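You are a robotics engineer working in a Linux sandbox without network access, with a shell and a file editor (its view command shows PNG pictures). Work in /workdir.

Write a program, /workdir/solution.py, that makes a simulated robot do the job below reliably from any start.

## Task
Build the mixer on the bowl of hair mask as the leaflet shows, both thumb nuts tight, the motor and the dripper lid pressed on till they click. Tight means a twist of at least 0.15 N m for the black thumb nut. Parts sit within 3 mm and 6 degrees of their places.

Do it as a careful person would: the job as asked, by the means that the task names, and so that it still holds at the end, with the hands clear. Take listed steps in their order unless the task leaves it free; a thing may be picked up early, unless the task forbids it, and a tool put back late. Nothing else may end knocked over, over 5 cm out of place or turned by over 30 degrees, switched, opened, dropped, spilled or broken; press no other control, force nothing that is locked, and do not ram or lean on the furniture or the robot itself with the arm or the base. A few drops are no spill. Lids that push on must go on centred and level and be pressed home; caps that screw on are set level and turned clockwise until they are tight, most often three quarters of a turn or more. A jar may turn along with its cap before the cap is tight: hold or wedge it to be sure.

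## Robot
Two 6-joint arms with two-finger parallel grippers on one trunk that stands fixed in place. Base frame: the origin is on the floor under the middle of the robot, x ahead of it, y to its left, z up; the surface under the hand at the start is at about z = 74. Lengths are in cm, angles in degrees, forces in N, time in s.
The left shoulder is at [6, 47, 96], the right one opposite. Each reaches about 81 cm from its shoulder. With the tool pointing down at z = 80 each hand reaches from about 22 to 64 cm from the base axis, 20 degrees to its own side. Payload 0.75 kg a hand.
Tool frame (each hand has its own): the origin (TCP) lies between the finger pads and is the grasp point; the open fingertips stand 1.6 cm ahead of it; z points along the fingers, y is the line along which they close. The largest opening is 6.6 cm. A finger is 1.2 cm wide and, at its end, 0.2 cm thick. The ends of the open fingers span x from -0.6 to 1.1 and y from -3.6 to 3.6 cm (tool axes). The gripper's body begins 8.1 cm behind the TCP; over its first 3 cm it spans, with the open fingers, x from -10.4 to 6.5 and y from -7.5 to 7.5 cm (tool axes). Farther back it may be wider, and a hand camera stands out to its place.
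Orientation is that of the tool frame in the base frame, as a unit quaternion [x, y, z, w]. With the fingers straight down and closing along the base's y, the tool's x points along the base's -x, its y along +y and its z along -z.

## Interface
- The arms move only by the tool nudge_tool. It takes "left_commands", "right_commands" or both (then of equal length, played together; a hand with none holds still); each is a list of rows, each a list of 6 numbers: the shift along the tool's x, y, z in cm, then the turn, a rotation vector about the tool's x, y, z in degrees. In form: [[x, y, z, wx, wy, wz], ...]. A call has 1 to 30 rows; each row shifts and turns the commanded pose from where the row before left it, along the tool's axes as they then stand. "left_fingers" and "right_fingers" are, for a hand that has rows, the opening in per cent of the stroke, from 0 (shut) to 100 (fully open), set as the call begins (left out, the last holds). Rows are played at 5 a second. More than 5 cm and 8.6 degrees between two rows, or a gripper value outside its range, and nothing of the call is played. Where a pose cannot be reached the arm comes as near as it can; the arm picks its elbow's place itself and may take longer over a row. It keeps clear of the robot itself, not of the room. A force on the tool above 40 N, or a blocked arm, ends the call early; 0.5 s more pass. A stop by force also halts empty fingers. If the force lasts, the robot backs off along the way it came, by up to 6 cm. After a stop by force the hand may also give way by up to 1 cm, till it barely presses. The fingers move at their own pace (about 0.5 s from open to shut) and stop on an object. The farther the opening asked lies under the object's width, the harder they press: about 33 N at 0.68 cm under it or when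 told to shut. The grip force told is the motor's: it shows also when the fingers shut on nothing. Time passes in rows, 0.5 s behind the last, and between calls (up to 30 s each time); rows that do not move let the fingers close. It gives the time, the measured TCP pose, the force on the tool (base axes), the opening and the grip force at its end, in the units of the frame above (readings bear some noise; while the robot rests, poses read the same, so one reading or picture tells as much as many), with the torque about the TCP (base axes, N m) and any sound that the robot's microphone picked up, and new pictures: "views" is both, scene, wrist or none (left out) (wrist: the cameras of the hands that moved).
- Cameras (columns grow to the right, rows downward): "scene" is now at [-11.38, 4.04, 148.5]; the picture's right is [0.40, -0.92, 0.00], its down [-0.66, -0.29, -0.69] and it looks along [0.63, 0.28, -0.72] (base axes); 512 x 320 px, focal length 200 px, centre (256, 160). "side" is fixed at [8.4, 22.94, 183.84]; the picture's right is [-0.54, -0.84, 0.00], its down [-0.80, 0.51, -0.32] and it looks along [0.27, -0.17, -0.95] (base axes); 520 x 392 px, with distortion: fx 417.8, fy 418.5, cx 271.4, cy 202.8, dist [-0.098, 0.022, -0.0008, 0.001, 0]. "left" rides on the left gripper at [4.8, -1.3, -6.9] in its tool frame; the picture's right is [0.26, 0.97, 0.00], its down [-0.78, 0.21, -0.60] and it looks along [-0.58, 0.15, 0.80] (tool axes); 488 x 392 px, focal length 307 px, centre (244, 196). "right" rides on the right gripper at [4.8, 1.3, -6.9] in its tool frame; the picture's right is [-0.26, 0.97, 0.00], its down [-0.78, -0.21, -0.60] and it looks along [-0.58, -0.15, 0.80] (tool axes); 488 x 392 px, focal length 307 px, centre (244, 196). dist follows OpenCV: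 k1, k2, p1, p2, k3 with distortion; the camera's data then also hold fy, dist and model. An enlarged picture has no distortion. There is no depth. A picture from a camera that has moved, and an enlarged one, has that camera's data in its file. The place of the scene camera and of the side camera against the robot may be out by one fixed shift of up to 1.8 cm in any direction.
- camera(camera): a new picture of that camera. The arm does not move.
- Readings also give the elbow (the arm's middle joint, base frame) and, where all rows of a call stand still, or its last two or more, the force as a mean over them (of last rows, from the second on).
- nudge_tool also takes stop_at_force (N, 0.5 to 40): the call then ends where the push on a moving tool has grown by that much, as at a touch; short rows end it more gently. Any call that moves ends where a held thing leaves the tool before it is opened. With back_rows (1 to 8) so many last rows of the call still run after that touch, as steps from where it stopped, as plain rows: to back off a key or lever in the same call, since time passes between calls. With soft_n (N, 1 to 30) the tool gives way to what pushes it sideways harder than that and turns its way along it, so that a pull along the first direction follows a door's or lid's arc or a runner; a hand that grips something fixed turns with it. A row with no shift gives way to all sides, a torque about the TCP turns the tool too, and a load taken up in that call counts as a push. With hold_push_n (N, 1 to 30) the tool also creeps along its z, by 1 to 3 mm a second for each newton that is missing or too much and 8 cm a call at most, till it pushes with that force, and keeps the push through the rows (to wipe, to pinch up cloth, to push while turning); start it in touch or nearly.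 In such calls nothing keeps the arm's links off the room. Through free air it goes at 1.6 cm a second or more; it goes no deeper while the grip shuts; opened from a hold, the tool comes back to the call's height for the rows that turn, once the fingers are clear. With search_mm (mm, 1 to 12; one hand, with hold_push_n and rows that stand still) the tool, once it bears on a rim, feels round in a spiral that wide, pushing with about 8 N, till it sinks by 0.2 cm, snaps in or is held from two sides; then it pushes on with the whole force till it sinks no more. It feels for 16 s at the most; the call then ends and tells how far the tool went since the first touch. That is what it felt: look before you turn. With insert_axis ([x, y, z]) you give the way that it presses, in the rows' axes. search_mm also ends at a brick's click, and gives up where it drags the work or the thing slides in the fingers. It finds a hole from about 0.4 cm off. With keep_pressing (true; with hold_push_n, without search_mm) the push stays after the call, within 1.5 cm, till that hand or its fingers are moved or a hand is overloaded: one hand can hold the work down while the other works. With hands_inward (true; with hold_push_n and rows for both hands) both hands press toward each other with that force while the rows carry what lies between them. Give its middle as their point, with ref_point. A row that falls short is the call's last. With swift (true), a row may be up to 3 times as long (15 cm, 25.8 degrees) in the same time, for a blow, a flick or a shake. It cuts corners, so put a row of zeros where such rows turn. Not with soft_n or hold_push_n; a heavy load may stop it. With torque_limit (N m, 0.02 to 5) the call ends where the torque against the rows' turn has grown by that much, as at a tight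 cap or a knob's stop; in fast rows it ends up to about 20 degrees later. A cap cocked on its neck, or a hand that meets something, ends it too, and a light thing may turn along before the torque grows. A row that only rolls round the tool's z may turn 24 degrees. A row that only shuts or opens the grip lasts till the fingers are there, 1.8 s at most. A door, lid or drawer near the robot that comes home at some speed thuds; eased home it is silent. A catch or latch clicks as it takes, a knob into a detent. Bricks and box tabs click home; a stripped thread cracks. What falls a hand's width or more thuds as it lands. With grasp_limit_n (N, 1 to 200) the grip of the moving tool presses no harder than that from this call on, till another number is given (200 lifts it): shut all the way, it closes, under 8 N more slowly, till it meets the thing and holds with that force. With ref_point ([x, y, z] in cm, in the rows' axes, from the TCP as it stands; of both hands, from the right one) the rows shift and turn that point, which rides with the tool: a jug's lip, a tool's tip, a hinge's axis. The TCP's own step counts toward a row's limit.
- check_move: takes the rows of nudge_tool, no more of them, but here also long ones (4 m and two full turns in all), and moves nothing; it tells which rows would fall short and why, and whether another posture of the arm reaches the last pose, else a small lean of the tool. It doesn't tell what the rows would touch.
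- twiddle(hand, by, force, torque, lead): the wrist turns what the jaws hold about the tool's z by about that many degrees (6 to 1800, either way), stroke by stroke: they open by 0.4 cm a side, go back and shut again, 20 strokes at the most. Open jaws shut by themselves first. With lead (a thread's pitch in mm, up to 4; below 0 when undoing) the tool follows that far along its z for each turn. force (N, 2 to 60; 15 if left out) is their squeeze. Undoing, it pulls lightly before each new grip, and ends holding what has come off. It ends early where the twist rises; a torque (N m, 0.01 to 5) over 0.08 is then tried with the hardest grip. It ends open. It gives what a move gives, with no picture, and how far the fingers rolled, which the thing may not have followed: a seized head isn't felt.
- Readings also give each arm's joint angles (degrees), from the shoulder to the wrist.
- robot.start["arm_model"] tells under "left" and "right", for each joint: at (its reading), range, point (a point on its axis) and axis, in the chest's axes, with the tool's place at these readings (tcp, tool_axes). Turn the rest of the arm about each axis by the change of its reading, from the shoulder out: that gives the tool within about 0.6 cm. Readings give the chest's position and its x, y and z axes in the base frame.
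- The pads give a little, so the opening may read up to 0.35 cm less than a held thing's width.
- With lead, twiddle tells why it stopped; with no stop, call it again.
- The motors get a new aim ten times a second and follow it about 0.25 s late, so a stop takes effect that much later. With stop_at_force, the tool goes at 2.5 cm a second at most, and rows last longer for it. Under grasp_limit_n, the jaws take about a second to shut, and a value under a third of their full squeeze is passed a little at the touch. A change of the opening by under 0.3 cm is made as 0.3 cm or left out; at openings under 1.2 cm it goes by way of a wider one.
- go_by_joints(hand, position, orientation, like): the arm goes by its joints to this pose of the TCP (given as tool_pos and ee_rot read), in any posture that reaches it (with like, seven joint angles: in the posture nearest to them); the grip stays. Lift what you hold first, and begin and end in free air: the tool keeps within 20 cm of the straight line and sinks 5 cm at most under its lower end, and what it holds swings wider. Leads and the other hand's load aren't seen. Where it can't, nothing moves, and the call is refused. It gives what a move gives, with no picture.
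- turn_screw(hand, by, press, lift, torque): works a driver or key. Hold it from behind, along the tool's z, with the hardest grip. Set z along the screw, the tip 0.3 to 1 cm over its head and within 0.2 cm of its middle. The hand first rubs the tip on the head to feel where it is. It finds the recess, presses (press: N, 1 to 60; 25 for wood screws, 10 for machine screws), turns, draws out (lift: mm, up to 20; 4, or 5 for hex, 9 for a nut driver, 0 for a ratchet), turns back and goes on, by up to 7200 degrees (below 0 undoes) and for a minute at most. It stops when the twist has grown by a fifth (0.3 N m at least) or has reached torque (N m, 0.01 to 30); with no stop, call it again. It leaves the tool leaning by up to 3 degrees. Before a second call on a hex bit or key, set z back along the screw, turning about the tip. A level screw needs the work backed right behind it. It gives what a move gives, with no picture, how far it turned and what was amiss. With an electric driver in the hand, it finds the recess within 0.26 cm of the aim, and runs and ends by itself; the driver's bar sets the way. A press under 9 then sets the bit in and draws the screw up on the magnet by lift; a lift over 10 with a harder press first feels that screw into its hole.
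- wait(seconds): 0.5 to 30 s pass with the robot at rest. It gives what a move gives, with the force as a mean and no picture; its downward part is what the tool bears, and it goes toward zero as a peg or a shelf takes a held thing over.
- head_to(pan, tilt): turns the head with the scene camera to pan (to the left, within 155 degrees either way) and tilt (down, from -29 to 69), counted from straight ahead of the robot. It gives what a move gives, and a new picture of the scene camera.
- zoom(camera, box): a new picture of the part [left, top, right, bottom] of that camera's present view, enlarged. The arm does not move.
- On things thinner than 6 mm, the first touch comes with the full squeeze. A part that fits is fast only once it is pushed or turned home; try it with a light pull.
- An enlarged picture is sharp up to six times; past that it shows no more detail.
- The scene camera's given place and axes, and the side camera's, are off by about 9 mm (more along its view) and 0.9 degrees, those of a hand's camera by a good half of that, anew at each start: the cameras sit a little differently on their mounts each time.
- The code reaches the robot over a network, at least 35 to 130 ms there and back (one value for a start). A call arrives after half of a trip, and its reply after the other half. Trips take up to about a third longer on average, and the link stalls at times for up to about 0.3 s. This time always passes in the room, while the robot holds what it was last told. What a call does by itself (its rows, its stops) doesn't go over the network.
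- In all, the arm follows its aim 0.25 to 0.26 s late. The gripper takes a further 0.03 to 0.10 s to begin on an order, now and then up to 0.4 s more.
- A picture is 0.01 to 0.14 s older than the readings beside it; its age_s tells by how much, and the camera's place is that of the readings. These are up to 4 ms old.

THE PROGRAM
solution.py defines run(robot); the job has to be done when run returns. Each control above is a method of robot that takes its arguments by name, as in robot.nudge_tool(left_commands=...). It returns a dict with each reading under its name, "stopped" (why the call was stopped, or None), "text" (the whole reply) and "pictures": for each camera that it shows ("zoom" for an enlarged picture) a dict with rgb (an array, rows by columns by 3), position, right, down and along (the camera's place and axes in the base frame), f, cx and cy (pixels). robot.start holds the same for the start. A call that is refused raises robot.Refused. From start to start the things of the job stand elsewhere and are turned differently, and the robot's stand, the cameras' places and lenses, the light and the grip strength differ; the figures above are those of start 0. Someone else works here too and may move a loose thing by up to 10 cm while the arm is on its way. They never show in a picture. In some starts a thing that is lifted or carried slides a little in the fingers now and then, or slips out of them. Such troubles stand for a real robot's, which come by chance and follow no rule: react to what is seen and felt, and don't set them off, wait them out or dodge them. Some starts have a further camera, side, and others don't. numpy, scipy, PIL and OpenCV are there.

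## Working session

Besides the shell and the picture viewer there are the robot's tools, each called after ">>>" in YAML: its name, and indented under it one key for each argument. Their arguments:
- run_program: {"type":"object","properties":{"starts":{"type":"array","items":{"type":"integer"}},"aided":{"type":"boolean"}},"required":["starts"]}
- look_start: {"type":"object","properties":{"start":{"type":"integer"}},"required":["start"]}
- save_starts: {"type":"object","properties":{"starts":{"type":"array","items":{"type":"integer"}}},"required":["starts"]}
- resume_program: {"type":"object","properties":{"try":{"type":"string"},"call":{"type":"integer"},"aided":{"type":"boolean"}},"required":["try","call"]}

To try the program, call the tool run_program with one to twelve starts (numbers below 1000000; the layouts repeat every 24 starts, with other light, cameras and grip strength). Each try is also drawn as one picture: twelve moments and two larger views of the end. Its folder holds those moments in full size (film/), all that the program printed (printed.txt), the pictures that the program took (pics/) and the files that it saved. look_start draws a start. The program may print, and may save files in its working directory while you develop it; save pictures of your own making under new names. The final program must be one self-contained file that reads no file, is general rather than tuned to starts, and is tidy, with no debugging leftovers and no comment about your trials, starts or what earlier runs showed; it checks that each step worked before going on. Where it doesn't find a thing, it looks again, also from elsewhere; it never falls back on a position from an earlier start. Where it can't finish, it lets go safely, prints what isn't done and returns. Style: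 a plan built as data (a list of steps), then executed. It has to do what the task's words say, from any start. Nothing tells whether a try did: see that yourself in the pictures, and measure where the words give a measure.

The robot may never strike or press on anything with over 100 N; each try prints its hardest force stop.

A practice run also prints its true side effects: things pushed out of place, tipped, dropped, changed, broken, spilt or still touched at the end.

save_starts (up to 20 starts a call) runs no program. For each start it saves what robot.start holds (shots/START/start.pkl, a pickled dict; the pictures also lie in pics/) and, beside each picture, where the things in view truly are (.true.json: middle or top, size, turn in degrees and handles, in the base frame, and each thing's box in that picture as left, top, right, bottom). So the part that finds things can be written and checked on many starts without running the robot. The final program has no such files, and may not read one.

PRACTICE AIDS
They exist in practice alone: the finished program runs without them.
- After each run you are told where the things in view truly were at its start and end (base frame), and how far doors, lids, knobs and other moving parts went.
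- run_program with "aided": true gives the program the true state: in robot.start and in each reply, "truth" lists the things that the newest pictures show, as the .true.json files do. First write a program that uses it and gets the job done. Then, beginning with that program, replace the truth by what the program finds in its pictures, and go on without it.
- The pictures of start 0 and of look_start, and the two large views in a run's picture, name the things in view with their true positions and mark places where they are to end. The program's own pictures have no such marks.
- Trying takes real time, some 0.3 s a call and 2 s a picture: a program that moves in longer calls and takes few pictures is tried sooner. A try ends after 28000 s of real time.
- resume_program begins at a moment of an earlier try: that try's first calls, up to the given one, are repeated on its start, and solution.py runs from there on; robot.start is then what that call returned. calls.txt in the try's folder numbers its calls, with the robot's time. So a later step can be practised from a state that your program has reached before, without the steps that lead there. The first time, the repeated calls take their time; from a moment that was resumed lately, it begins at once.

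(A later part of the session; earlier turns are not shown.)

```bash
cd /workdir && cat src/h_spot.py src/h_table.py
```

```text
# ---------------------------------------------------------------- making out parts in a picture


@dataclass
class Sighting:
    kind: Kind
    frame: np.ndarray
    score: float


@cache
def resting_frames(kind):
    """For each tilt at which a part may lie, its frames at all turns, with its middle over the origin."""
    shape, found = kind.shape, []
    for tilt in kind.rests:
        upright = tilt % 180 == 0
        whole = kind.period if upright else 360
        count = max(int(whole / np.clip(40 / max(shape.half[:2 if upright else 3]), 5, 30)), 1)
        frame = turn(1, tilt) @ turn(2, 0 if upright else kind.period / 2)
        frame = shift(*-carry(frame, shape.centre)[:2], -carry(frame, shape.hull)[:, 2].min()) @ frame
        found.append(turn(2, (np.arange(count) / count - 0.5) * whole) @ frame)
    return found


def rating(edges, tints):
    return (edges + 0.15) * np.sqrt(np.clip(tints, 0, 0.6))


def hunches(view, kind, rests, place, radius):
    """Rough matches of a part that lies in one of some ways within a radius of a place on the bench."""
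    shape, scale = kind.shape, view.scale(place)
    stride = 2 if shape.radius * scale < 70 else 4 if shape.radius * scale < 180 else 8
    span, frames = int(radius * scale / stride) + 1, shift(*place) @ rests
    if not view.holds(view.project(place), -stride * span / 2) or view.tint_votes(shape, frames[0], span, stride).max() < 0.16:
        return
    blend = np.mean if kind is BEATER else np.min
    votes = np.array([rating(blend(view.edge_votes(shape, frame, span, stride), 0), view.tint_votes(shape, frame, span, stride))
                      for frame in frames])
    for _ in range(4):
        k, row, column = cheapest(-votes)
        centre = carry(frames[k], shape.centre)
        moved = view.on_level(view.project(centre) + stride * (np.array([column, row]) - span), centre[2])
        yield Sighting(kind, shift(*moved - centre) @ frames[k], float(votes.max()))
        if kind in BOARDS:
            votes[np.abs(wrap(np.arange(len(votes)) - k, len(votes))) < 3] = 0
        else:
            apart = int(0.6 * shape.half[0] * scale / stride) + 2
            votes[:, max(row - apart, 0):row + apart, max(column - apart, 0):column + apart] = 0


def sharpened(view, kind, frame):
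    """Fits a rough match closely, and rates it by its edges and its colours. Most parts stand upright."""
    shape = kind.shape
    size = shape.radius * view.scale(carry(frame, shape.centre))
    firm = firmness((1.0, 1.0, 1.0), (0.5, 0.5, 10) if kind in STEADY else 12)
    fit = fit_edges([view], shape, frame, firm, (26, 18, 12, 8, 4, 2) if size > 100 else (8, 6, 4, 2) if size > 40 else (4, 3, 2))
    edges = (fit.worst + fit.score * fit.seen / (fit.seen + 10)) / 2 + 0.06 * (tilt_of(fit.frame) < 35)
    tints = view.tint_votes(shape, fit.frame, 0, 2)[0, 0]
    return Sighting(kind, fit.frame, float(rating(edges, tints)))


def is_free(kind, frame, bodies):
    """Whether a part can be at a frame without lying within another part."""
    parts = [body for body in bodies if PLANK not in body[0].solids or kind in BOARDS]
    for shape, other in parts:
        if shape is kind.shape and length(carry(frame - other, shape.centre)[:2]) < 1.6 and frame[:3, 2] @ other[:3, 2] > 0.85:
            return False
    return np.mean(room_for(spread_balls(frame, filling_of(kind) * (1, 1, 1, 0))[:, None], parts) < 0.3) < 0.35


def clutter_in(view):
    """Folded clothes beside the work: large patches that are much less red than the table, as low blocks."""
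    red, green, _ = np.moveaxis(np.log(view.rgb.astype(np.float32) + 6), 2, 0)
    columns, rows = np.clip(view.project(list(product(range(70, 86, 2), range(-50, -10, 2), (TABLE_Z,)))), 0, view.size - 1).astype(int).T
    count, patches = cv2.connectedComponents(np.uint8(red - green < np.median((red - green)[rows, columns]) - 0.28))
    blocks = []
    for patch in range(1, count):
        pixels = np.argwhere(patches == patch)[:, ::-1]
        if len(pixels) > 150:
            outline = np.array([view.on_level(pixel, TABLE_Z + 2)[:2] for pixel in cv2.convexHull(pixels)[:, 0]])
            if np.ptp(outline, axis=0).min() > 16 and outline[:, 1].min() > 45:
                blocks.append((Shape(prism(outline, TABLE_Z, TABLE_Z + 3.5, None)), shift()))
    return blocks


def sightings(view, kind, places, radius, guesses=(), count=10):
    """Frames at which the picture may show a part, near the places or at the guesses, the likeliest first."""
    screens, view.screens, frames = view.screens, [], list(guesses)
    level = TABLE_Z if kind in STEADY else BOARD_Z
    for rests in resting_frames(kind):
        chosen = []
        rough = [hunch for place in places for hunch in hunches(view, kind, rests, np.r_[place[:2], level], radius)]
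        for hunch in sorted(rough, key=lambda hunch: -hunch.score):
            apart = [difference(hunch.frame, other, kind.shape.centre) * (1, 1, 1, 0, 0, 0.02 * kind.shape.radius * kind.keyed)
                     for other in chosen[:count]]
            if len(chosen) < count and all(length(way) > 0.3 * kind.shape.radius for way in apart) and is_free(kind, hunch.frame, screens):
                chosen.append(hunch.frame)
        frames += chosen
    view.screens = screens
    found = [sharpened(view, kind, frame) for frame in frames]
    return sorted((seen for seen in found if is_free(kind, seen.frame, screens)), key=lambda seen: -seen.score)


# ---------------------------------------------------------------- the bench: what stands where, and looking at it

PICTURE = np.array([488.0, 392.0])
WRIST_FOCUS = 306.6
PARKED = {"left": (-20, -15, 100, 0, 85), "right": (-5, -15, 100, 0, 85)}
SAFE_Z = 87.0   # above all loose parts, wherever they may have got to
STIRS = ((0.05, 1.0), (0.3, 4.0), (1.0, 12.0), (2.2, 28.0))
TABLE = (Shape(box((20, 130), (-120, 130), (60, TABLE_Z))), shift())


class Bench:
    def __init__(self, robot):
        self.robot, self.belief = robot, Belief()
        self.left, self.right = self.arms = [Arm(robot, self.belief, side) for side in ("left", "right")]
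        self.left.mate, self.right.mate = self.right, self.left
        picture = robot.head_to(pan=12, tilt=50)["pictures"]["scene"]
        self.head = Node(self.belief, None, camera_frame(picture), doubt((1.3, 1.3, 1.5), 0.9))
        self.things = [Thing(self.belief, kind) for kind in STOCK]
        self.boards, self.bowl = self.all(*BOARDS), self.all(BOWL)[0]
        self.fitted, self.done, self.clutter = {"bowl": self.bowl}, set(), []

    def all(self, *kinds):
        return [thing for thing in self.things if thing.kind in kinds]

    def bodies(self, *without):
        """Everything that a hand must keep clear of, but for what the hands carry."""
        return [t.body for t in self.things if t not in without and t.root.parent not in self.arms] + [TABLE] + self.clutter

    def kin(self, thing):
        return [t for t in self.things if t is not thing and t.root is thing.root]

    def screens(self, thing):
        return [arm.body for arm in self.arms] + [t.screen for t in self.things if t is not thing and not t.missing]

    def over_board(self, points):
        """How far within a board's edge each point lies; negative beside the boards."""
        inside = [PLANK.hull.max(0)[:2] - np.abs(carry(inverse(board.frame), points)[:, :2]) for board in self.boards]
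        return np.max(np.min(inside, -1), 0)

    # looking

    def overview(self):
        """One large picture of the bench, pieced together from enlarged ones of the scene camera."""
        wide = View(self.robot.camera(camera="scene")["pictures"]["scene"], self.head.frame)
        self.clutter = clutter_in(wide)
        corners = np.clip(wide.project(list(product((23, 78), (-44, 74), (TABLE_Z, 84)))), 0, wide.size)
        tile = np.array([16, 10]) * round(wide.f / 36)
        counts = np.minimum(np.ceil(np.ptp(corners, axis=0) / tile).astype(int), wide.size // tile)
        first = np.clip((corners.min(0) + corners.max(0) - counts * tile) / 2, 0, wide.size - counts * tile).astype(int)

        def enlarged(corner):
            picture = self.robot.zoom(camera="scene", box=np.r_[corner, corner + tile].tolist())["pictures"]["zoom"]
            rgb, (x, y) = np.asarray(picture["rgb"]), corner
            wanted, given = (cv2.GaussianBlur(part.astype(np.float32) + 4, (0, 0), 5) for part in (
                wide.rgb[y:y + tile[1], x:x + tile[0]], cv2.resize(rgb, tile.tolist(), interpolation=cv2.INTER_AREA)))
            return dict(picture, rgb=np.clip(rgb * cv2.resize(wanted / given, rgb.shape[1::-1]), 0, 255).astype(np.uint8))

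        tiles = [[enlarged(first + tile * (i, j)) for i in range(counts[0])] for j in range(counts[1])]
        return View(dict(tiles[0][0], rgb=np.vstack([np.hstack([t["rgb"] for t in row]) for row in tiles])), self.head.frame)

    def snap(self, arm, things=(), most=5.0):
        """A picture from the hand's camera, enlarged so far that the things still fit in."""
        middle, half = PICTURE / 2, PICTURE / 2
        if things:
            pixels = []
            for thing in things:
                local = carry(inverse(arm.camera.frame) @ thing.frame, thing.kind.shape.hull)
                most = min(most, max(thing.kind.finest * local[:, 2].mean() / WRIST_FOCUS, 1))
                unsure = self.unsureness(arm.camera, thing, thing.centre)[1]
                margin = 6 + 2.5 * np.sqrt(np.trace(unsure[:3, :3]) / 2) * WRIST_FOCUS / max(local[:, 2].min(), 4)
                flat = local[:, :2] / np.maximum(local[:, 2:], 1) * WRIST_FOCUS + PICTURE / 2
                pixels += [flat.min(0) - margin, flat.max(0) + margin]
            low, high = np.clip([np.min(pixels, 0), np.max(pixels, 0)], 0, PICTURE)
            half = PICTURE / 2 * np.clip(((high - low) / PICTURE).max(), 1 / most, 1)
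            middle = np.clip((low + high) / 2, half, PICTURE - half)
        picture = self.robot.zoom(camera=arm.side, box=np.r_[middle - half, middle + half].tolist())["pictures"]["zoom"]
        arm.note_picture(picture)
        return View(picture, arm.camera.frame)

    def unsureness(self, camera, node, pivot, across=np.inf):
        """How a node moves against a camera with the belief's figures, and the covariance of that.

        The fewer pixels the node spans, the less its size in the picture tells about its distance."""
        slopes = node.motion(pivot) - camera.motion(pivot)
        ray = pivot - camera.frame[:3, 3]
        jitter = doubt((0.015, 0.015, (0.004 + 1.2 / across) * length(ray)), 0.15, rotation_of(turn_between(UP, ray)))
        return slopes, slopes @ self.belief.cov @ slopes.T + jitter

    def match(self, view, kind, frame, unsure):
        """The best fit of a part's edges within its uncertainty."""
        shape, firm = kind.shape, np.linalg.inv(unsure)
        axis, scale = frame[:3, 2], view.scale(carry(frame, shape.centre))
        sideways = np.sqrt(np.linalg.eigvalsh(view.frame[:3, :2].T @ unsure[:3, :3] @ view.frame[:3, :2])[-1])
        spin = np.sqrt(axis @ unsure[3:, 3:] @ axis)
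        lean = np.sqrt(max(np.trace(unsure[3:, 3:]) - spin ** 2, 0) / 2)
        pace = min(kind.period / 3, 40 / shape.half[0]) if kind.period else 360
        count = int(min(2.5 * spin, kind.period / 2) / pace + 0.4)
        starts = [frame @ turn(2, k * pace) for k in range(-count, count + 1)]
        if lean > 8:
            leans = np.vstack([np.zeros((1, 2))] + [ring(15 * k, 6 * k) for k in range(1, int(lean / 7.5) + 1)])
            starts = [nudged(start, np.r_[0, 0, 0, frame[:3, :2] @ way], carry(frame, shape.centre)) for start in starts for way in leans]
        ray = carry(frame, shape.centre) - view.eye
        deep, swell = np.sqrt(unit(ray) @ unsure[:3, :3] @ unit(ray)), 6 * length(ray) / (shape.radius * scale)
        count = int(min(2.5 * deep / swell, 3))
        starts = [shift(*unit(ray) * k * max(swell, 0.8 * deep)) @ start for start in starts for k in range(-count, count + 1)]
        if 2.5 * sideways * scale > 8 or len(starts) > 5:
            stride = 2 if sideways * scale < 30 else 4
            starts = [found for _, found in sorted((view.slide(shape, start, 3 * sideways * scale, stride) for start in starts),
                                                   key=lambda slid: -slid[0])[:3]] + [frame]
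        loose = scale * (min(sideways, 0.1) + np.radians(min(lean, 6)) * shape.radius + 0.01 * np.sqrt(np.trace(unsure[:3, :3])) * shape.radius)
        reaches = (20, 14, 8, 5, 3, 2) if loose > 10 else (12, 8, 4, 2) if loose > 4 else (7, 4, 2)
        fits = [fit_edges([view], shape, start, firm, reaches, frame) for start in starts]
        away = [difference(fit.frame, frame, shape.centre) for fit in fits]
        return max(zip(fits, away), key=lambda pair: pair[0].score - 0.004 * pair[1] @ firm @ pair[1])[0]

    def measure(self, camera, view, thing, least=0.33):
        """Finds a thing in a picture and takes that into the belief.

        Gives the score of the match, 0 if the thing isn't there, and None where too little of it can be seen."""
        view.frame, view.screens = camera.frame, self.screens(thing)
        scale = view.scale(thing.centre)
        slopes, unsure = self.unsureness(camera, thing, thing.centre, 2 * thing.kind.shape.radius * scale)
        if thing.missing or view.outline(*thing.body)[3].sum() < 12 + min(0.6 * scale * np.sqrt(np.trace(unsure[:3, :3])), 30):
            return None
        fit = self.match(view, thing.kind, thing.frame, unsure)
        step = difference(fit.frame, thing.frame, thing.kind.shape.centre)
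        surprise = step @ np.linalg.solve(unsure, step)
        if fit.score - 0.003 * max(surprise - 12, 0) < least or surprise > 60:
            return 0 if fit.seen > 60 else None
        self.belief.absorb(slopes, unsure, step, fit.spread)
        return fit.score - 0.002 * surprise

    def measure_fingers(self, arm, view):
        """The fingers in a picture tell how the camera sits on the hand."""
        shape, view.frame, view.screens = fingertips(round(arm.gap, 2)), arm.camera.frame, []
        slopes, unsure = self.unsureness(arm.camera, arm, carry(arm.frame, shape.centre))
        fit = self.match(view, Kind("fingers", shape), arm.frame, unsure)
        if fit.score > 0.52:
            self.belief.absorb(slopes, unsure, difference(fit.frame, arm.frame, shape.centre), fit.spread)

    def find(self, camera, view, thing):
        """Measures a thing that may have moved, a little or else a good deal. The farther, the better it has to match."""
        thing.stir(*STIRS[0])
        outcomes = [(0, self.belief.state())]
        for level, stir in enumerate(STIRS):
            with self.belief.trial():
                if level:
                    thing.stir(*stir)
                score = self.measure(camera, view, thing, 0.21 + 0.055 * level)
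                if score and thing.out_of_pads:
                    score = 0
                if score is None and len(outcomes) == 1:
                    return None
                if score:
                    outcomes.append((score - 0.055 * level, self.belief.state()))
            if score and score > 0.42:
                break
        score, state = max(outcomes, key=lambda outcome: outcome[0])
        self.belief.go_back(state)
        return score

    def look(self, arm, thing, kin=(), most=5.0):
        """Takes a picture of a thing and gives what find gives. Its kin are measured too, and may vouch for it."""
        view = self.snap(arm, [thing], most)
        found = self.find(arm.camera, view, thing)
        vouched = [self.measure(arm.camera, view, other) for other in kin]
        return found or (None if any(vouched) else found)

    # moving about

    def swept(self, arm, postures, gap):
        """For each posture, balls that fill the arm, its hand and its load."""
        balls = hand_balls(round(max(arm.gap, gap or 0), 1))
        if arm.load:
            balls = np.vstack([balls, spread_balls(arm.load.local, filling_of(arm.load.kind))])
        return np.concatenate([spread_balls(arm.tool_at(postures), balls), arm.limb_balls(postures)], -2)

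    def clearance(self, arm, postures, gap=None, limit=3.0, without=()):
        """For each posture, how far the arm, its hand and its load stay from everything."""
        balls = self.swept(arm, postures, gap)
        others = [arm.mate.body] + ([arm.mate.load.body] if arm.mate.load else [])
        limbs = arm.mate.limb_balls(arm.mate.joints)
        large = balls[..., balls.reshape(-1, balls.shape[-2], 4)[0, :, 3] > 2, None, :]
        apart = (np.linalg.norm(large[..., :3] - limbs[:, :3], axis=-1) - large[..., 3] - limbs[:, 3]).min((-1, -2))
        return np.minimum(room_for(balls, self.bodies(*without) + others, limit), apart)

    def route(self, arm, goal, gap=None):
        """Postures to pass on the way to a goal posture, and by how much that way falls short of a safe distance."""
        options = []
        for first, last in sorted(product((0, 6, 12, 20, 28), repeat=2), key=sum):
            corners = np.array([arm.joints, arm.raised(arm.joints, first), arm.raised(goal, last), goal])
            if np.isfinite(strain(corners[1:3][[first > 0, last > 0]])).all():
                counts = [int(np.abs(b - a) @ (0.5, 0.5, 0.4, 0.15, 0.2, 0.08)) + 1 for a, b in zip(corners, corners[1:])]
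                way = np.vstack([np.linspace(a, b, n, endpoint=False) for a, b, n in zip(corners, corners[1:], counts)] + [goal])
                room, tips = self.clearance(arm, way, gap), arm.tool_at(way)[:, :3, 3]
                ends = [room[k] + 0.25 * np.linalg.norm(tips - tips[k], axis=1) - 0.2 for k in (0, -1)]
                low = lowest(self.swept(arm, way, gap))
                floors = [low[k] + np.linalg.norm((tips - tips[k])[:, :2], axis=1) - 4 for k in (0, -1)]
                dip = min(0.1 * (np.minimum(np.minimum(*floors), SAFE_Z - 1) - low).max(), 0.5)
                options.append((max((np.minimum(np.minimum(*ends), 2.5) - room).max(), dip), corners[1:]))
                if options[-1][0] <= 0:
                    break
        short, corners = min(options, key=lambda option: option[0])
        return corners, short

    def travel(self, arm, goal, gap=None, pace=1.2):
        """Takes the arm to a posture by a free way."""
        arm.anchor()
        corners, short = self.route(arm, goal, gap)
        if short > 1.5:
            raise Mishap(f"no free way for the {arm.side} arm")
        if arm.follow(corners, pace, 2, gap=gap):
            raise Mishap(f"the {arm.side} arm was stopped on its way")

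    def park(self, arm):
        goal = np.r_[PARKED[arm.side], np.clip(arm.joints[5], -90, 90)]
        if np.abs(arm.joints - goal)[:3].max() > 5:
            self.travel(arm, goal)

    def vantages(self, arm, point, distance, elevation=90):
        """Postures from which the hand's camera sees a point from about an elevation, the easiest first."""
        tools = np.array([turn(2, heading) @ turn(1, 180 + tilt) @ turn(2, roll - heading) for tilt in (0, 15, 30, 45, 60)
                          for heading in range(0, 360, 45 if tilt else 360) for roll in range(0, 360, 30)])
        sight = carry(arm.lens, distance * unit(np.array([0, -0.25, 1])))
        tools[:, :3, 3] = point - tools[:, :3, :3] @ sight
        back = unit((tools @ arm.lens)[:, :3, 3] - point)
        low = np.maximum(SAFE_Z - lowest(spread_balls(tools, hand_balls(STROKE))), 0)
        tools[:, :3, 3] += back * (low / np.maximum(back[:, 2], 0.3))[:, None]
        postures = arm.solve(tools)
        cost = strain(postures) + low / 20 + np.abs(postures - arm.joints)[:, 3:].max(1) / 400
        cost += (360 / elevation * (np.sin(np.radians(elevation)) - back[:, 2])) ** 2 / 4
        order = np.argsort(cost)[:min(np.isfinite(cost).sum(), 120)]
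        return postures[order][self.clearance(arm, postures[order], STROKE, 4.0) > 3.5]

    def tour(self, arm, point, distance, count, elevation=90):
        """Takes the hand's camera to see a point, each time from another side."""
        options = self.vantages(arm, point, distance, elevation)
        sights = unit((arm.tool_at(options) @ arm.lens)[:, :3, 3] - point)
        cost = np.linspace(0, 90 / elevation, len(options))
        for _ in range(min(count, len(options))):
            best = cost.argmin()
            self.travel(arm, options[best], STROKE)
            yield
            cost += 3 * np.maximum(1 - np.linalg.norm(sights - sights[best], axis=1) / 0.6, 0)
            cost += np.abs(options - options[best]).max(1) / 150

    def inspect(self, arm, thing, views=1, least=0.0):
        """Measures a thing and its kin from above, and from other sides if need be."""
        seen = 0
        for _ in self.tour(arm, thing.centre, 15 + thing.kind.shape.radius, views + 2):
            seen += (self.look(arm, thing, self.kin(thing), 4.0 if seen else 2.0) or 0) > least
            if seen == views:
                break
        if not seen:
            raise Lost(thing)
```

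```bash
cd /workdir && cat src/h_takestock.py src/g_grips.py
```

```text
# ---------------------------------------------------------------- finding the things

LIKELY = {HOLDER_BOARD: 0.15, PEG_BOARD: 0.15, LEAFLET: 0.15, BOWL: 0.2, ORANGE: 0.25, BLUE: 0.25, PIN: 0.25}
RIVALS = ((HOLDER_BOARD,), (PEG_BOARD,), (LEAFLET,), (BOWL, LID, COVER, MOTOR, DRIPPER), (ORANGE, BLUE, CAP, NUT, BUSH, PIN), (BEATER,))
LEAFLET_PLACES = list(product((72, 88), (0, 16, 32)))
GAPS = (6.6, 5.0, 3.6, 6.6, 4.3, 5.8, 6.6, 3.0)


def ground(bench, thing, frame, camera):
    """Takes a sighting into the belief: the thing rests on a board or on the table, and flat if it is clear of all edges."""
    kind, eye = thing.kind, camera.frame[:3, 3]

    def lowered(frame, level):
        ray = carry(frame, kind.shape.centre) - eye
        return shift(*ray * (level - carry(frame, kind.shape.hull)[:, 2].min()) / ray[2]) @ frame

    raised = lowered(frame, BOARD_Z)
    inside = bench.over_board(carry(raised, np.vstack([kind.shape.centre, kind.shape.hull])))
    level = BOARD_Z if kind not in STEADY and inside[0] > 0 and (inside.min() > 0 or abs(wrap(tilt_of(frame), 90)) < 8) else TABLE_Z
    if kind in STEADY or (inside.min() > 0.7 or inside.max() < -0.9) and abs(wrap(tilt_of(frame), 180)) < 12:
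        frame = nudged(frame, np.r_[0, 0, 0, turn_between(frame[:3, 2], UP * frame[2, 2])], carry(frame, kind.shape.centre))
        height, lean = (0.04, 0.25) if kind.keyed else (0.25, 3.0)
    else:
        height, lean = 0.4, 3.0 if kind.keyed else 9.0
    spin = 50 if kind is BOWL else 4 if kind.keyed else 30 if tilt_of(frame) < 12 else 9
    thing.put(lowered(frame, level), camera, (0.4, 0.4, height), (lean, lean, spin))


def home_of(bench, thing):
    """Where a thing was last seen, or else the board that its like lie on."""
    return thing.centre if thing.centre[2] > 50 else bench.boards[thing.kind in (BEATER, BUSH, LID)].centre


def look_for(bench, camera, view, things, found):
    """Shares sightings out among missing things, the likeliest first. The rest are kept as leads."""
    def worth(thing, seen):
        centre = carry(seen.frame, thing.kind.shape.centre)
        astray = length((centre - home_of(bench, thing))[:2]) * (thing.kind not in STEADY)
        doubted = sum(length(centre[:2] - place) < 3 for place in thing.false_places)
        return seen.score - (0.25 if camera is bench.head else 0.04) * np.clip((astray - 22) / 20, 0, 1) - 0.0001 * astray - 0.08 * doubted

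    offers = [(worth(thing, seen), thing, seen) for thing in things for seen in found if seen.kind is thing.kind]
    for score, thing, seen in sorted(offers, key=lambda offer: -offer[0]):
        if thing.missing and is_free(thing.kind, seen.frame, bench.screens(thing)):
            if score > LIKELY.get(thing.kind, 0.3):
                state = bench.belief.state()
                ground(bench, thing, seen.frame, camera)
                if not is_free(thing.kind, thing.frame, [twin.body for twin in bench.all(thing.kind) if twin is not thing and not twin.missing]):
                    bench.belief.go_back(state)
            elif score > (0.17 if camera is bench.head else 0.22):
                thing.leads.append((score, carry(seen.frame, thing.kind.shape.centre)))


def review(bench, camera, view):
    """Checks the loose parts that a picture should show, and then looks for all that is missing."""
    view.frame = camera.frame
    for thing in bench.things:
        if thing.parent is None and not thing.missing and thing.kind not in STEADY:
            view.screens = []
            whole = view.outline(*thing.body)[3].sum()
            view.screens = bench.screens(thing)
            if view.holds(view.project(carry(thing.frame, thing.kind.shape.hull))).all() and view.outline(*thing.body)[3].sum() > 0.75 * whole:
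                thing.missing = True
                found = sightings(view, thing.kind, [thing.centre], 2.0, [thing.frame], 3)
                look_for(bench, camera, view, [thing], found)
                thing.missing &= all(seen.score < 0.16 for seen in found)
    spacing = 16 if camera is bench.head else 6
    places = [(x, y) for x in range(23 + spacing // 2, 73, spacing) for y in range(-46 + spacing // 2, 82, spacing)]
    for kinds in RIVALS:
        view.screens, missing, found = bench.screens(None), [thing for thing in bench.all(*kinds) if thing.missing], []
        for kind in dict.fromkeys(thing.kind for thing in missing):
            held = [seen for seen in sightings(view, PIN, [], 0, [bench.boards[0].frame @ PIN_IN_HOLDER] * (kind is PIN)) if seen.score > 0.35]
            found += held or sightings(view, kind, LEAFLET_PLACES if kind is LEAFLET else places, 0.6 * spacing)
        look_for(bench, camera, view, missing, found)


def search(bench, thing):
    """Looks for a missing thing with the hands' cameras: where it seems to be, else ever farther from its home."""
    home, followed = home_of(bench, thing), []
    points = [home] + sorted(map(np.array, product((32, 46, 60), range(-34, 72, 15), (BOARD_Z,))), key=lambda point: length(home - point))
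    while thing.missing and points:
        for score, lead in sorted(thing.leads, key=lambda lead: -lead[0]):
            if score > 0.17 + 0.02 * len(followed) and all(length(lead - other) > 3 for other in followed):
                followed.append(lead)
                points.insert(0, lead)
                break
        point = points.pop(0)
        arm = bench.left if point[1] > 5 else bench.right
        if not arm.load:
            bench.park(arm.mate)
            for _ in bench.tour(arm, point, 21, 1):
                review(bench, arm.camera, bench.snap(arm))
    thing.leads = []
    if thing.missing:
        raise Mishap(f"the {thing.kind.name} is not to be found")


def overlook(bench):
    for arm in bench.arms:
        bench.park(arm)
    return bench.overview()


def follow_bowl(bench, view):
    """Finds the bowl with what is built on it in a picture of the whole bench. Tells whether it has been moved."""
    mark = bench.fitted.get("cover") or bench.fitted.get("lid")
    if mark is None:
        return False
    before, state = mark.frame, bench.belief.state()
    bench.bowl.loosen((4, 4, 0.02), (0.05, 0.05, 25))
    if bench.measure(bench.head, view, mark, 0.3) and length(difference(mark.frame, before) * (1, 1, 0, 0, 0, 0.15)) > 1.5:
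        bench.bowl.loosen((0.4, 0.4, 0.01), (0.01, 0.01, 2))
        return True
    bench.belief.go_back(state)
    return False


def calibrate(bench, arm, targets):
    """Looks at large things from postures far apart, and so learns the errors of the arm and its camera."""
    looks, before = [], bench.belief.cov.copy()
    for gap, thing in zip(GAPS, [thing for thing in targets if not thing.missing] * len(GAPS)):
        options = bench.vantages(arm, thing.centre, 15 + 1.2 * thing.kind.shape.radius)
        if len(options):
            apart = [np.linalg.norm((options - joints) * (1, 1, 1, 1, 1, 0.5), axis=1) for joints, *_ in looks]
            bench.travel(arm, options[np.min(apart, 0).argmax() if looks else 0], gap)
            view = bench.snap(arm)
            looks.append((arm.joints, arm.gap, view))

    def take_in(first, least):
        """Goes through the looks from one of them on. Gives how well they agree with each other."""
        agreement = 0.0
        for arm.joints, arm.gap, view in looks[first:] + looks[:first]:
            bench.measure_fingers(arm, view)
            view.frame, view.screens = arm.camera.frame, [arm.body]
            shown = {thing: view.outline(*thing.body)[3].sum() for thing in bench.all(BOWL, LID, COVER, MOTOR, *BOARDS)}
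            for thing in sorted(shown, key=shown.get, reverse=True):
                if shown[thing] > least:
                    agreement += max((bench.measure(arm.camera, view, thing) or 0) - 0.3, 0) * shown[thing]
        return agreement

    def tried(first):
        with bench.belief.trial():
            return take_in(first, 130)

    first = max(range(len(looks)), key=tried, default=0)
    take_in(first, 130)
    bench.belief.cov = before
    take_in(first, 60)
    arm.note(arm.reply)
    bench.park(arm)


def survey(bench, step):
    review(bench, bench.head, overlook(bench))
    for thing in bench.all(*STEADY):
        if thing.missing:
            search(bench, thing)
    calibrate(bench, bench.right, bench.all(COVER, MOTOR))
    calibrate(bench, bench.left, bench.all(BOWL, LID))
    for thing in bench.things:
        if thing.missing:
            search(bench, thing)


def afloat(bench, thing):
    """How far a loose part seems to hang over what it should rest on, or to be sunk in it."""
    corners = carry(thing.frame, thing.kind.shape.hull)
    inside, bottom = bench.over_board(corners), corners[:, 2].min()
    return abs(bottom - np.clip(bottom, BOARD_Z if inside.min() > 0.3 else TABLE_Z, BOARD_Z if inside.max() > -0.3 else TABLE_Z))


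def identify(bench, arm, thing):
    """Looks closely at a loose part from two sides, to be sure of how it lies."""
    looks, guesses = [], []
    for _ in bench.tour(arm, thing.centre, 15 + thing.kind.shape.radius, 2):
        if not looks:
            review(bench, arm.camera, bench.snap(arm))
        if thing.missing:
            raise Lost(thing)
        view = bench.snap(arm, [thing], 2.5)
        view.screens = bench.screens(thing)
        looks.append((arm.joints, view))
        for seen in sightings(view, thing.kind, [thing.centre], 1.2, [thing.frame], 2):
            if len(guesses) < 3 + 2 * len(looks) and all(length(other[:3, 2] - seen.frame[:3, 2]) > 0.15 for _, other in guesses):
                guesses.append((arm.joints, seen.frame))

    def adopt(guess):
        """Takes a guess into the belief. Gives the length of the edges that bear it out."""
        arm.joints, frame = guess
        ground(bench, thing, frame, arm.camera)
        evidence = 0.0
        for arm.joints, view in looks:
            score = bench.measure(arm.camera, view, thing, 0.27)
            evidence += max((score or 0) - 0.22, 0) * np.sqrt(view.outline(*thing.body)[3].sum())
        return evidence * np.exp(-2.5 * afloat(bench, thing) ** 2)

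    def tried(guess):
        with bench.belief.trial():
            return adopt(guess) * (1.1 if tilt_of(thing.frame) < 35 else 1)

    if not guesses or adopt(max(guesses, key=tried)) < 0.8:
        raise Lost(thing)


# ---------------------------------------------------------------- ways to hold a part

SPINS = turn(2, np.arange(0, 360, 15))
LEEWAY = 0.5   # between each open finger and the part
AJAR = 0.7     # how far the fingers open where two hands meet


def spread_balls(frames, balls):
    """The balls as each of the frames carries them."""
    middles = balls[:, :3] @ np.swapaxes(frames[..., :3, :3], -1, -2) + frames[..., None, :3, 3]
    return np.concatenate([middles, np.broadcast_to(balls[:, 3:], middles.shape[:-1] + (1,))], -1)


def lowest(balls):
    return (balls[..., 2] - balls[..., 3]).min(-1)


@cache
def filling_of(kind):
    """Balls that fill a part, for keeping it clear of things while it is carried."""
    shape, size = kind.shape, max(kind.shape.radius / 6, 0.5)
    grid = np.array(list(product(*[fill(c - h, c + h, 0.7 * size) for c, h in zip(shape.centre, shape.half)])))
    inside = grid[shape.distance(grid) < 0.5 * size]
    return np.c_[inside, np.full(len(inside), 0.7 * size)]


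@cache
def skin_of(kind):
    """Points all over the surface of a part."""
    shape = kind.shape
    points = shape.centre + (shape.half + 0.03) * np.random.default_rng(0).uniform(-1, 1, (150000, 3))
    return points[np.abs(shape.distance(points)) < 0.03][:2500]


def room_for(balls, bodies, limit=1.0):
    """For each set of balls, its least distance from the bodies, up to a limit."""
    flat = balls.reshape(-1, 4)
    gap = np.full(len(flat), limit)
    if len(flat):
        low, high = flat[:, :3].min(0) - 6, flat[:, :3].max(0) + 6
        for shape, frame in bodies:
            centre = carry(frame, shape.centre)
            if (centre + shape.radius > low).all() and (centre - shape.radius < high).all():
                local = carry(inverse(frame), flat[:, :3])
                near = (np.abs(local - shape.centre) - shape.half).max(1) < flat[:, 3] + limit
                if near.any():
                    gap[near] = np.minimum(gap[near], shape.distance(local[near]) - flat[near, 3])
    return gap.reshape(balls.shape[:-1]).min(-1)


def opening(width):
    return round(min(width + 2 * LEEWAY, STROKE), 1)


def between_pads(points, margin=0.0):
    """Which points, in the tool's frame, lie between the pads and so far within their edges."""
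    x, back = points[..., 0], TIP - points[..., 2]
    return (back > 0.05 + margin) & (back < 1.8 - margin) & (x > margin - 0.12 - 0.36 * back) & (x < 0.8 - margin + 0.2 * back)


def bite(holds, handle, low, high):
    """How long a piece of a band lies between the pads."""
    axis = np.array([(*handle, height, 0) for height in np.linspace(low, high, 60)])
    return (high - low) * between_pads(spread_balls(holds, axis)).mean(-1)


@dataclass
class Grips:
    """All ways to hold a kind of part: holds[k, s] is the part's frame in the tool's, for grip k at spin s."""

    holds: np.ndarray
    width: np.ndarray
    cost: np.ndarray


def holds_on(kind, band, pitch, spin):
    """A few good holds on one band of a part at one pitch, each with the length that it grasps."""
    radius, low, high = band
    long = high - low > 2.5
    heights = np.linspace(low + 0.8, high - 0.8, 3) if long else np.linspace(low + 0.2, high - 0.2, 5)
    across = 0.0 if kind is NUT and pitch == 0 else 0.3
    holds = np.array([shift(across, 0, depth) @ turn(1, 180 + pitch) @ spin @ shift(-kind.handle[0], -kind.handle[1], -height)
                      for height in heights for depth in ((0.7,) if long or kind.keyed else (0.7, 0.9, 1.1, 1.3))])
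    grasped, body = bite(holds, kind.handle, low, high), [(kind.shape, shift())]
    shut = spread_balls(inverse(holds), hand_balls(round(2 * radius + 0.4, 1)))
    wide = spread_balls(inverse(holds)[:, None] @ [shift(), shift(z=-1.5)], hand_balls(opening(2 * radius)))
    good = (grasped > 0.42) & (room_for(shut, body) > 0.15) & (room_for(wide, body).min(1) > 0.15)
    holds, grasped = holds[good], grasped[good]
    if long or not good.any():
        return zip(holds, grasped)
    tips = (inverse(holds) @ (0.35, 0, TIP, 1))[:, 2]
    shallow = tips * np.cos(np.radians(pitch))
    best = [(grasped + 0.01 * shallow).argmax(), (np.minimum(grasped, 0.6) + 0.1 * shallow).argmax(), tips.argmax(), tips.argmin()]
    best = list(set(best[:1 if kind.keyed else 4 if 45 < abs(pitch) < 135 else 2] + [shallow.argmax()] * (not kind.keyed)))
    return zip(holds[best], grasped[best])


@cache
def grips_of(kind):
    found = []
    pitches, spins = (range(-60, 61, 15), SPINS) if kind.keyed else (range(-165, 181, 15), SPINS[:1])
    for band, pitch, spin in product(kind.bands, pitches, spins):
        for hold, grasped in holds_on(kind, band, pitch, spin):
            lever = carry(hold, kind.shape.centre) - PAD
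            cost = 1.0 / grasped + kind.heft * length(lever) + 0.15 * abs(lever[0]) * kind.keyed + kind.bands.index(band)
            found.append(([hold] if kind.keyed else hold @ SPINS, 2 * band[0], cost))
    return Grips(*map(np.array, zip(*found)))


def room_to_pass(grips, hold, width, stride):
    """For each grip and every so many of its spins, how well a second hand clears the one that has the part."""
    tools = hold @ inverse(grips.holds[:, ::stride])
    room = np.where(tools[..., 2, 2] < 0.05, 0.8, 0)
    for other, (mine, theirs) in product(np.unique(grips.width), ((0, 0), (0, AJAR), (AJAR, 0))):
        free = (room > 0.1) & (grips.width == other)[:, None]
        balls = spread_balls(tools[free], hand_balls(round(other + theirs, 1)))
        room[free] = np.minimum(room[free], room_for(balls, [(hand_shape(round(width + mine, 1)), shift())], 0.8))
    return room


def pinch_cost(room, least=0.1):
    return np.where(room > least, 0.3 / np.maximum(room, least), np.inf)


@cache
def passes_of(kind):
    """The cost of passing a part from each grip to each other grip."""
    grips = grips_of(kind)
    if kind.keyed:
        return np.full((len(grips.width),) * 2, np.inf)
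    return np.array([pinch_cost(room_to_pass(grips, holds[0], width, 6).max(1), 0.2) for holds, width in zip(grips.holds, grips.width)])
```

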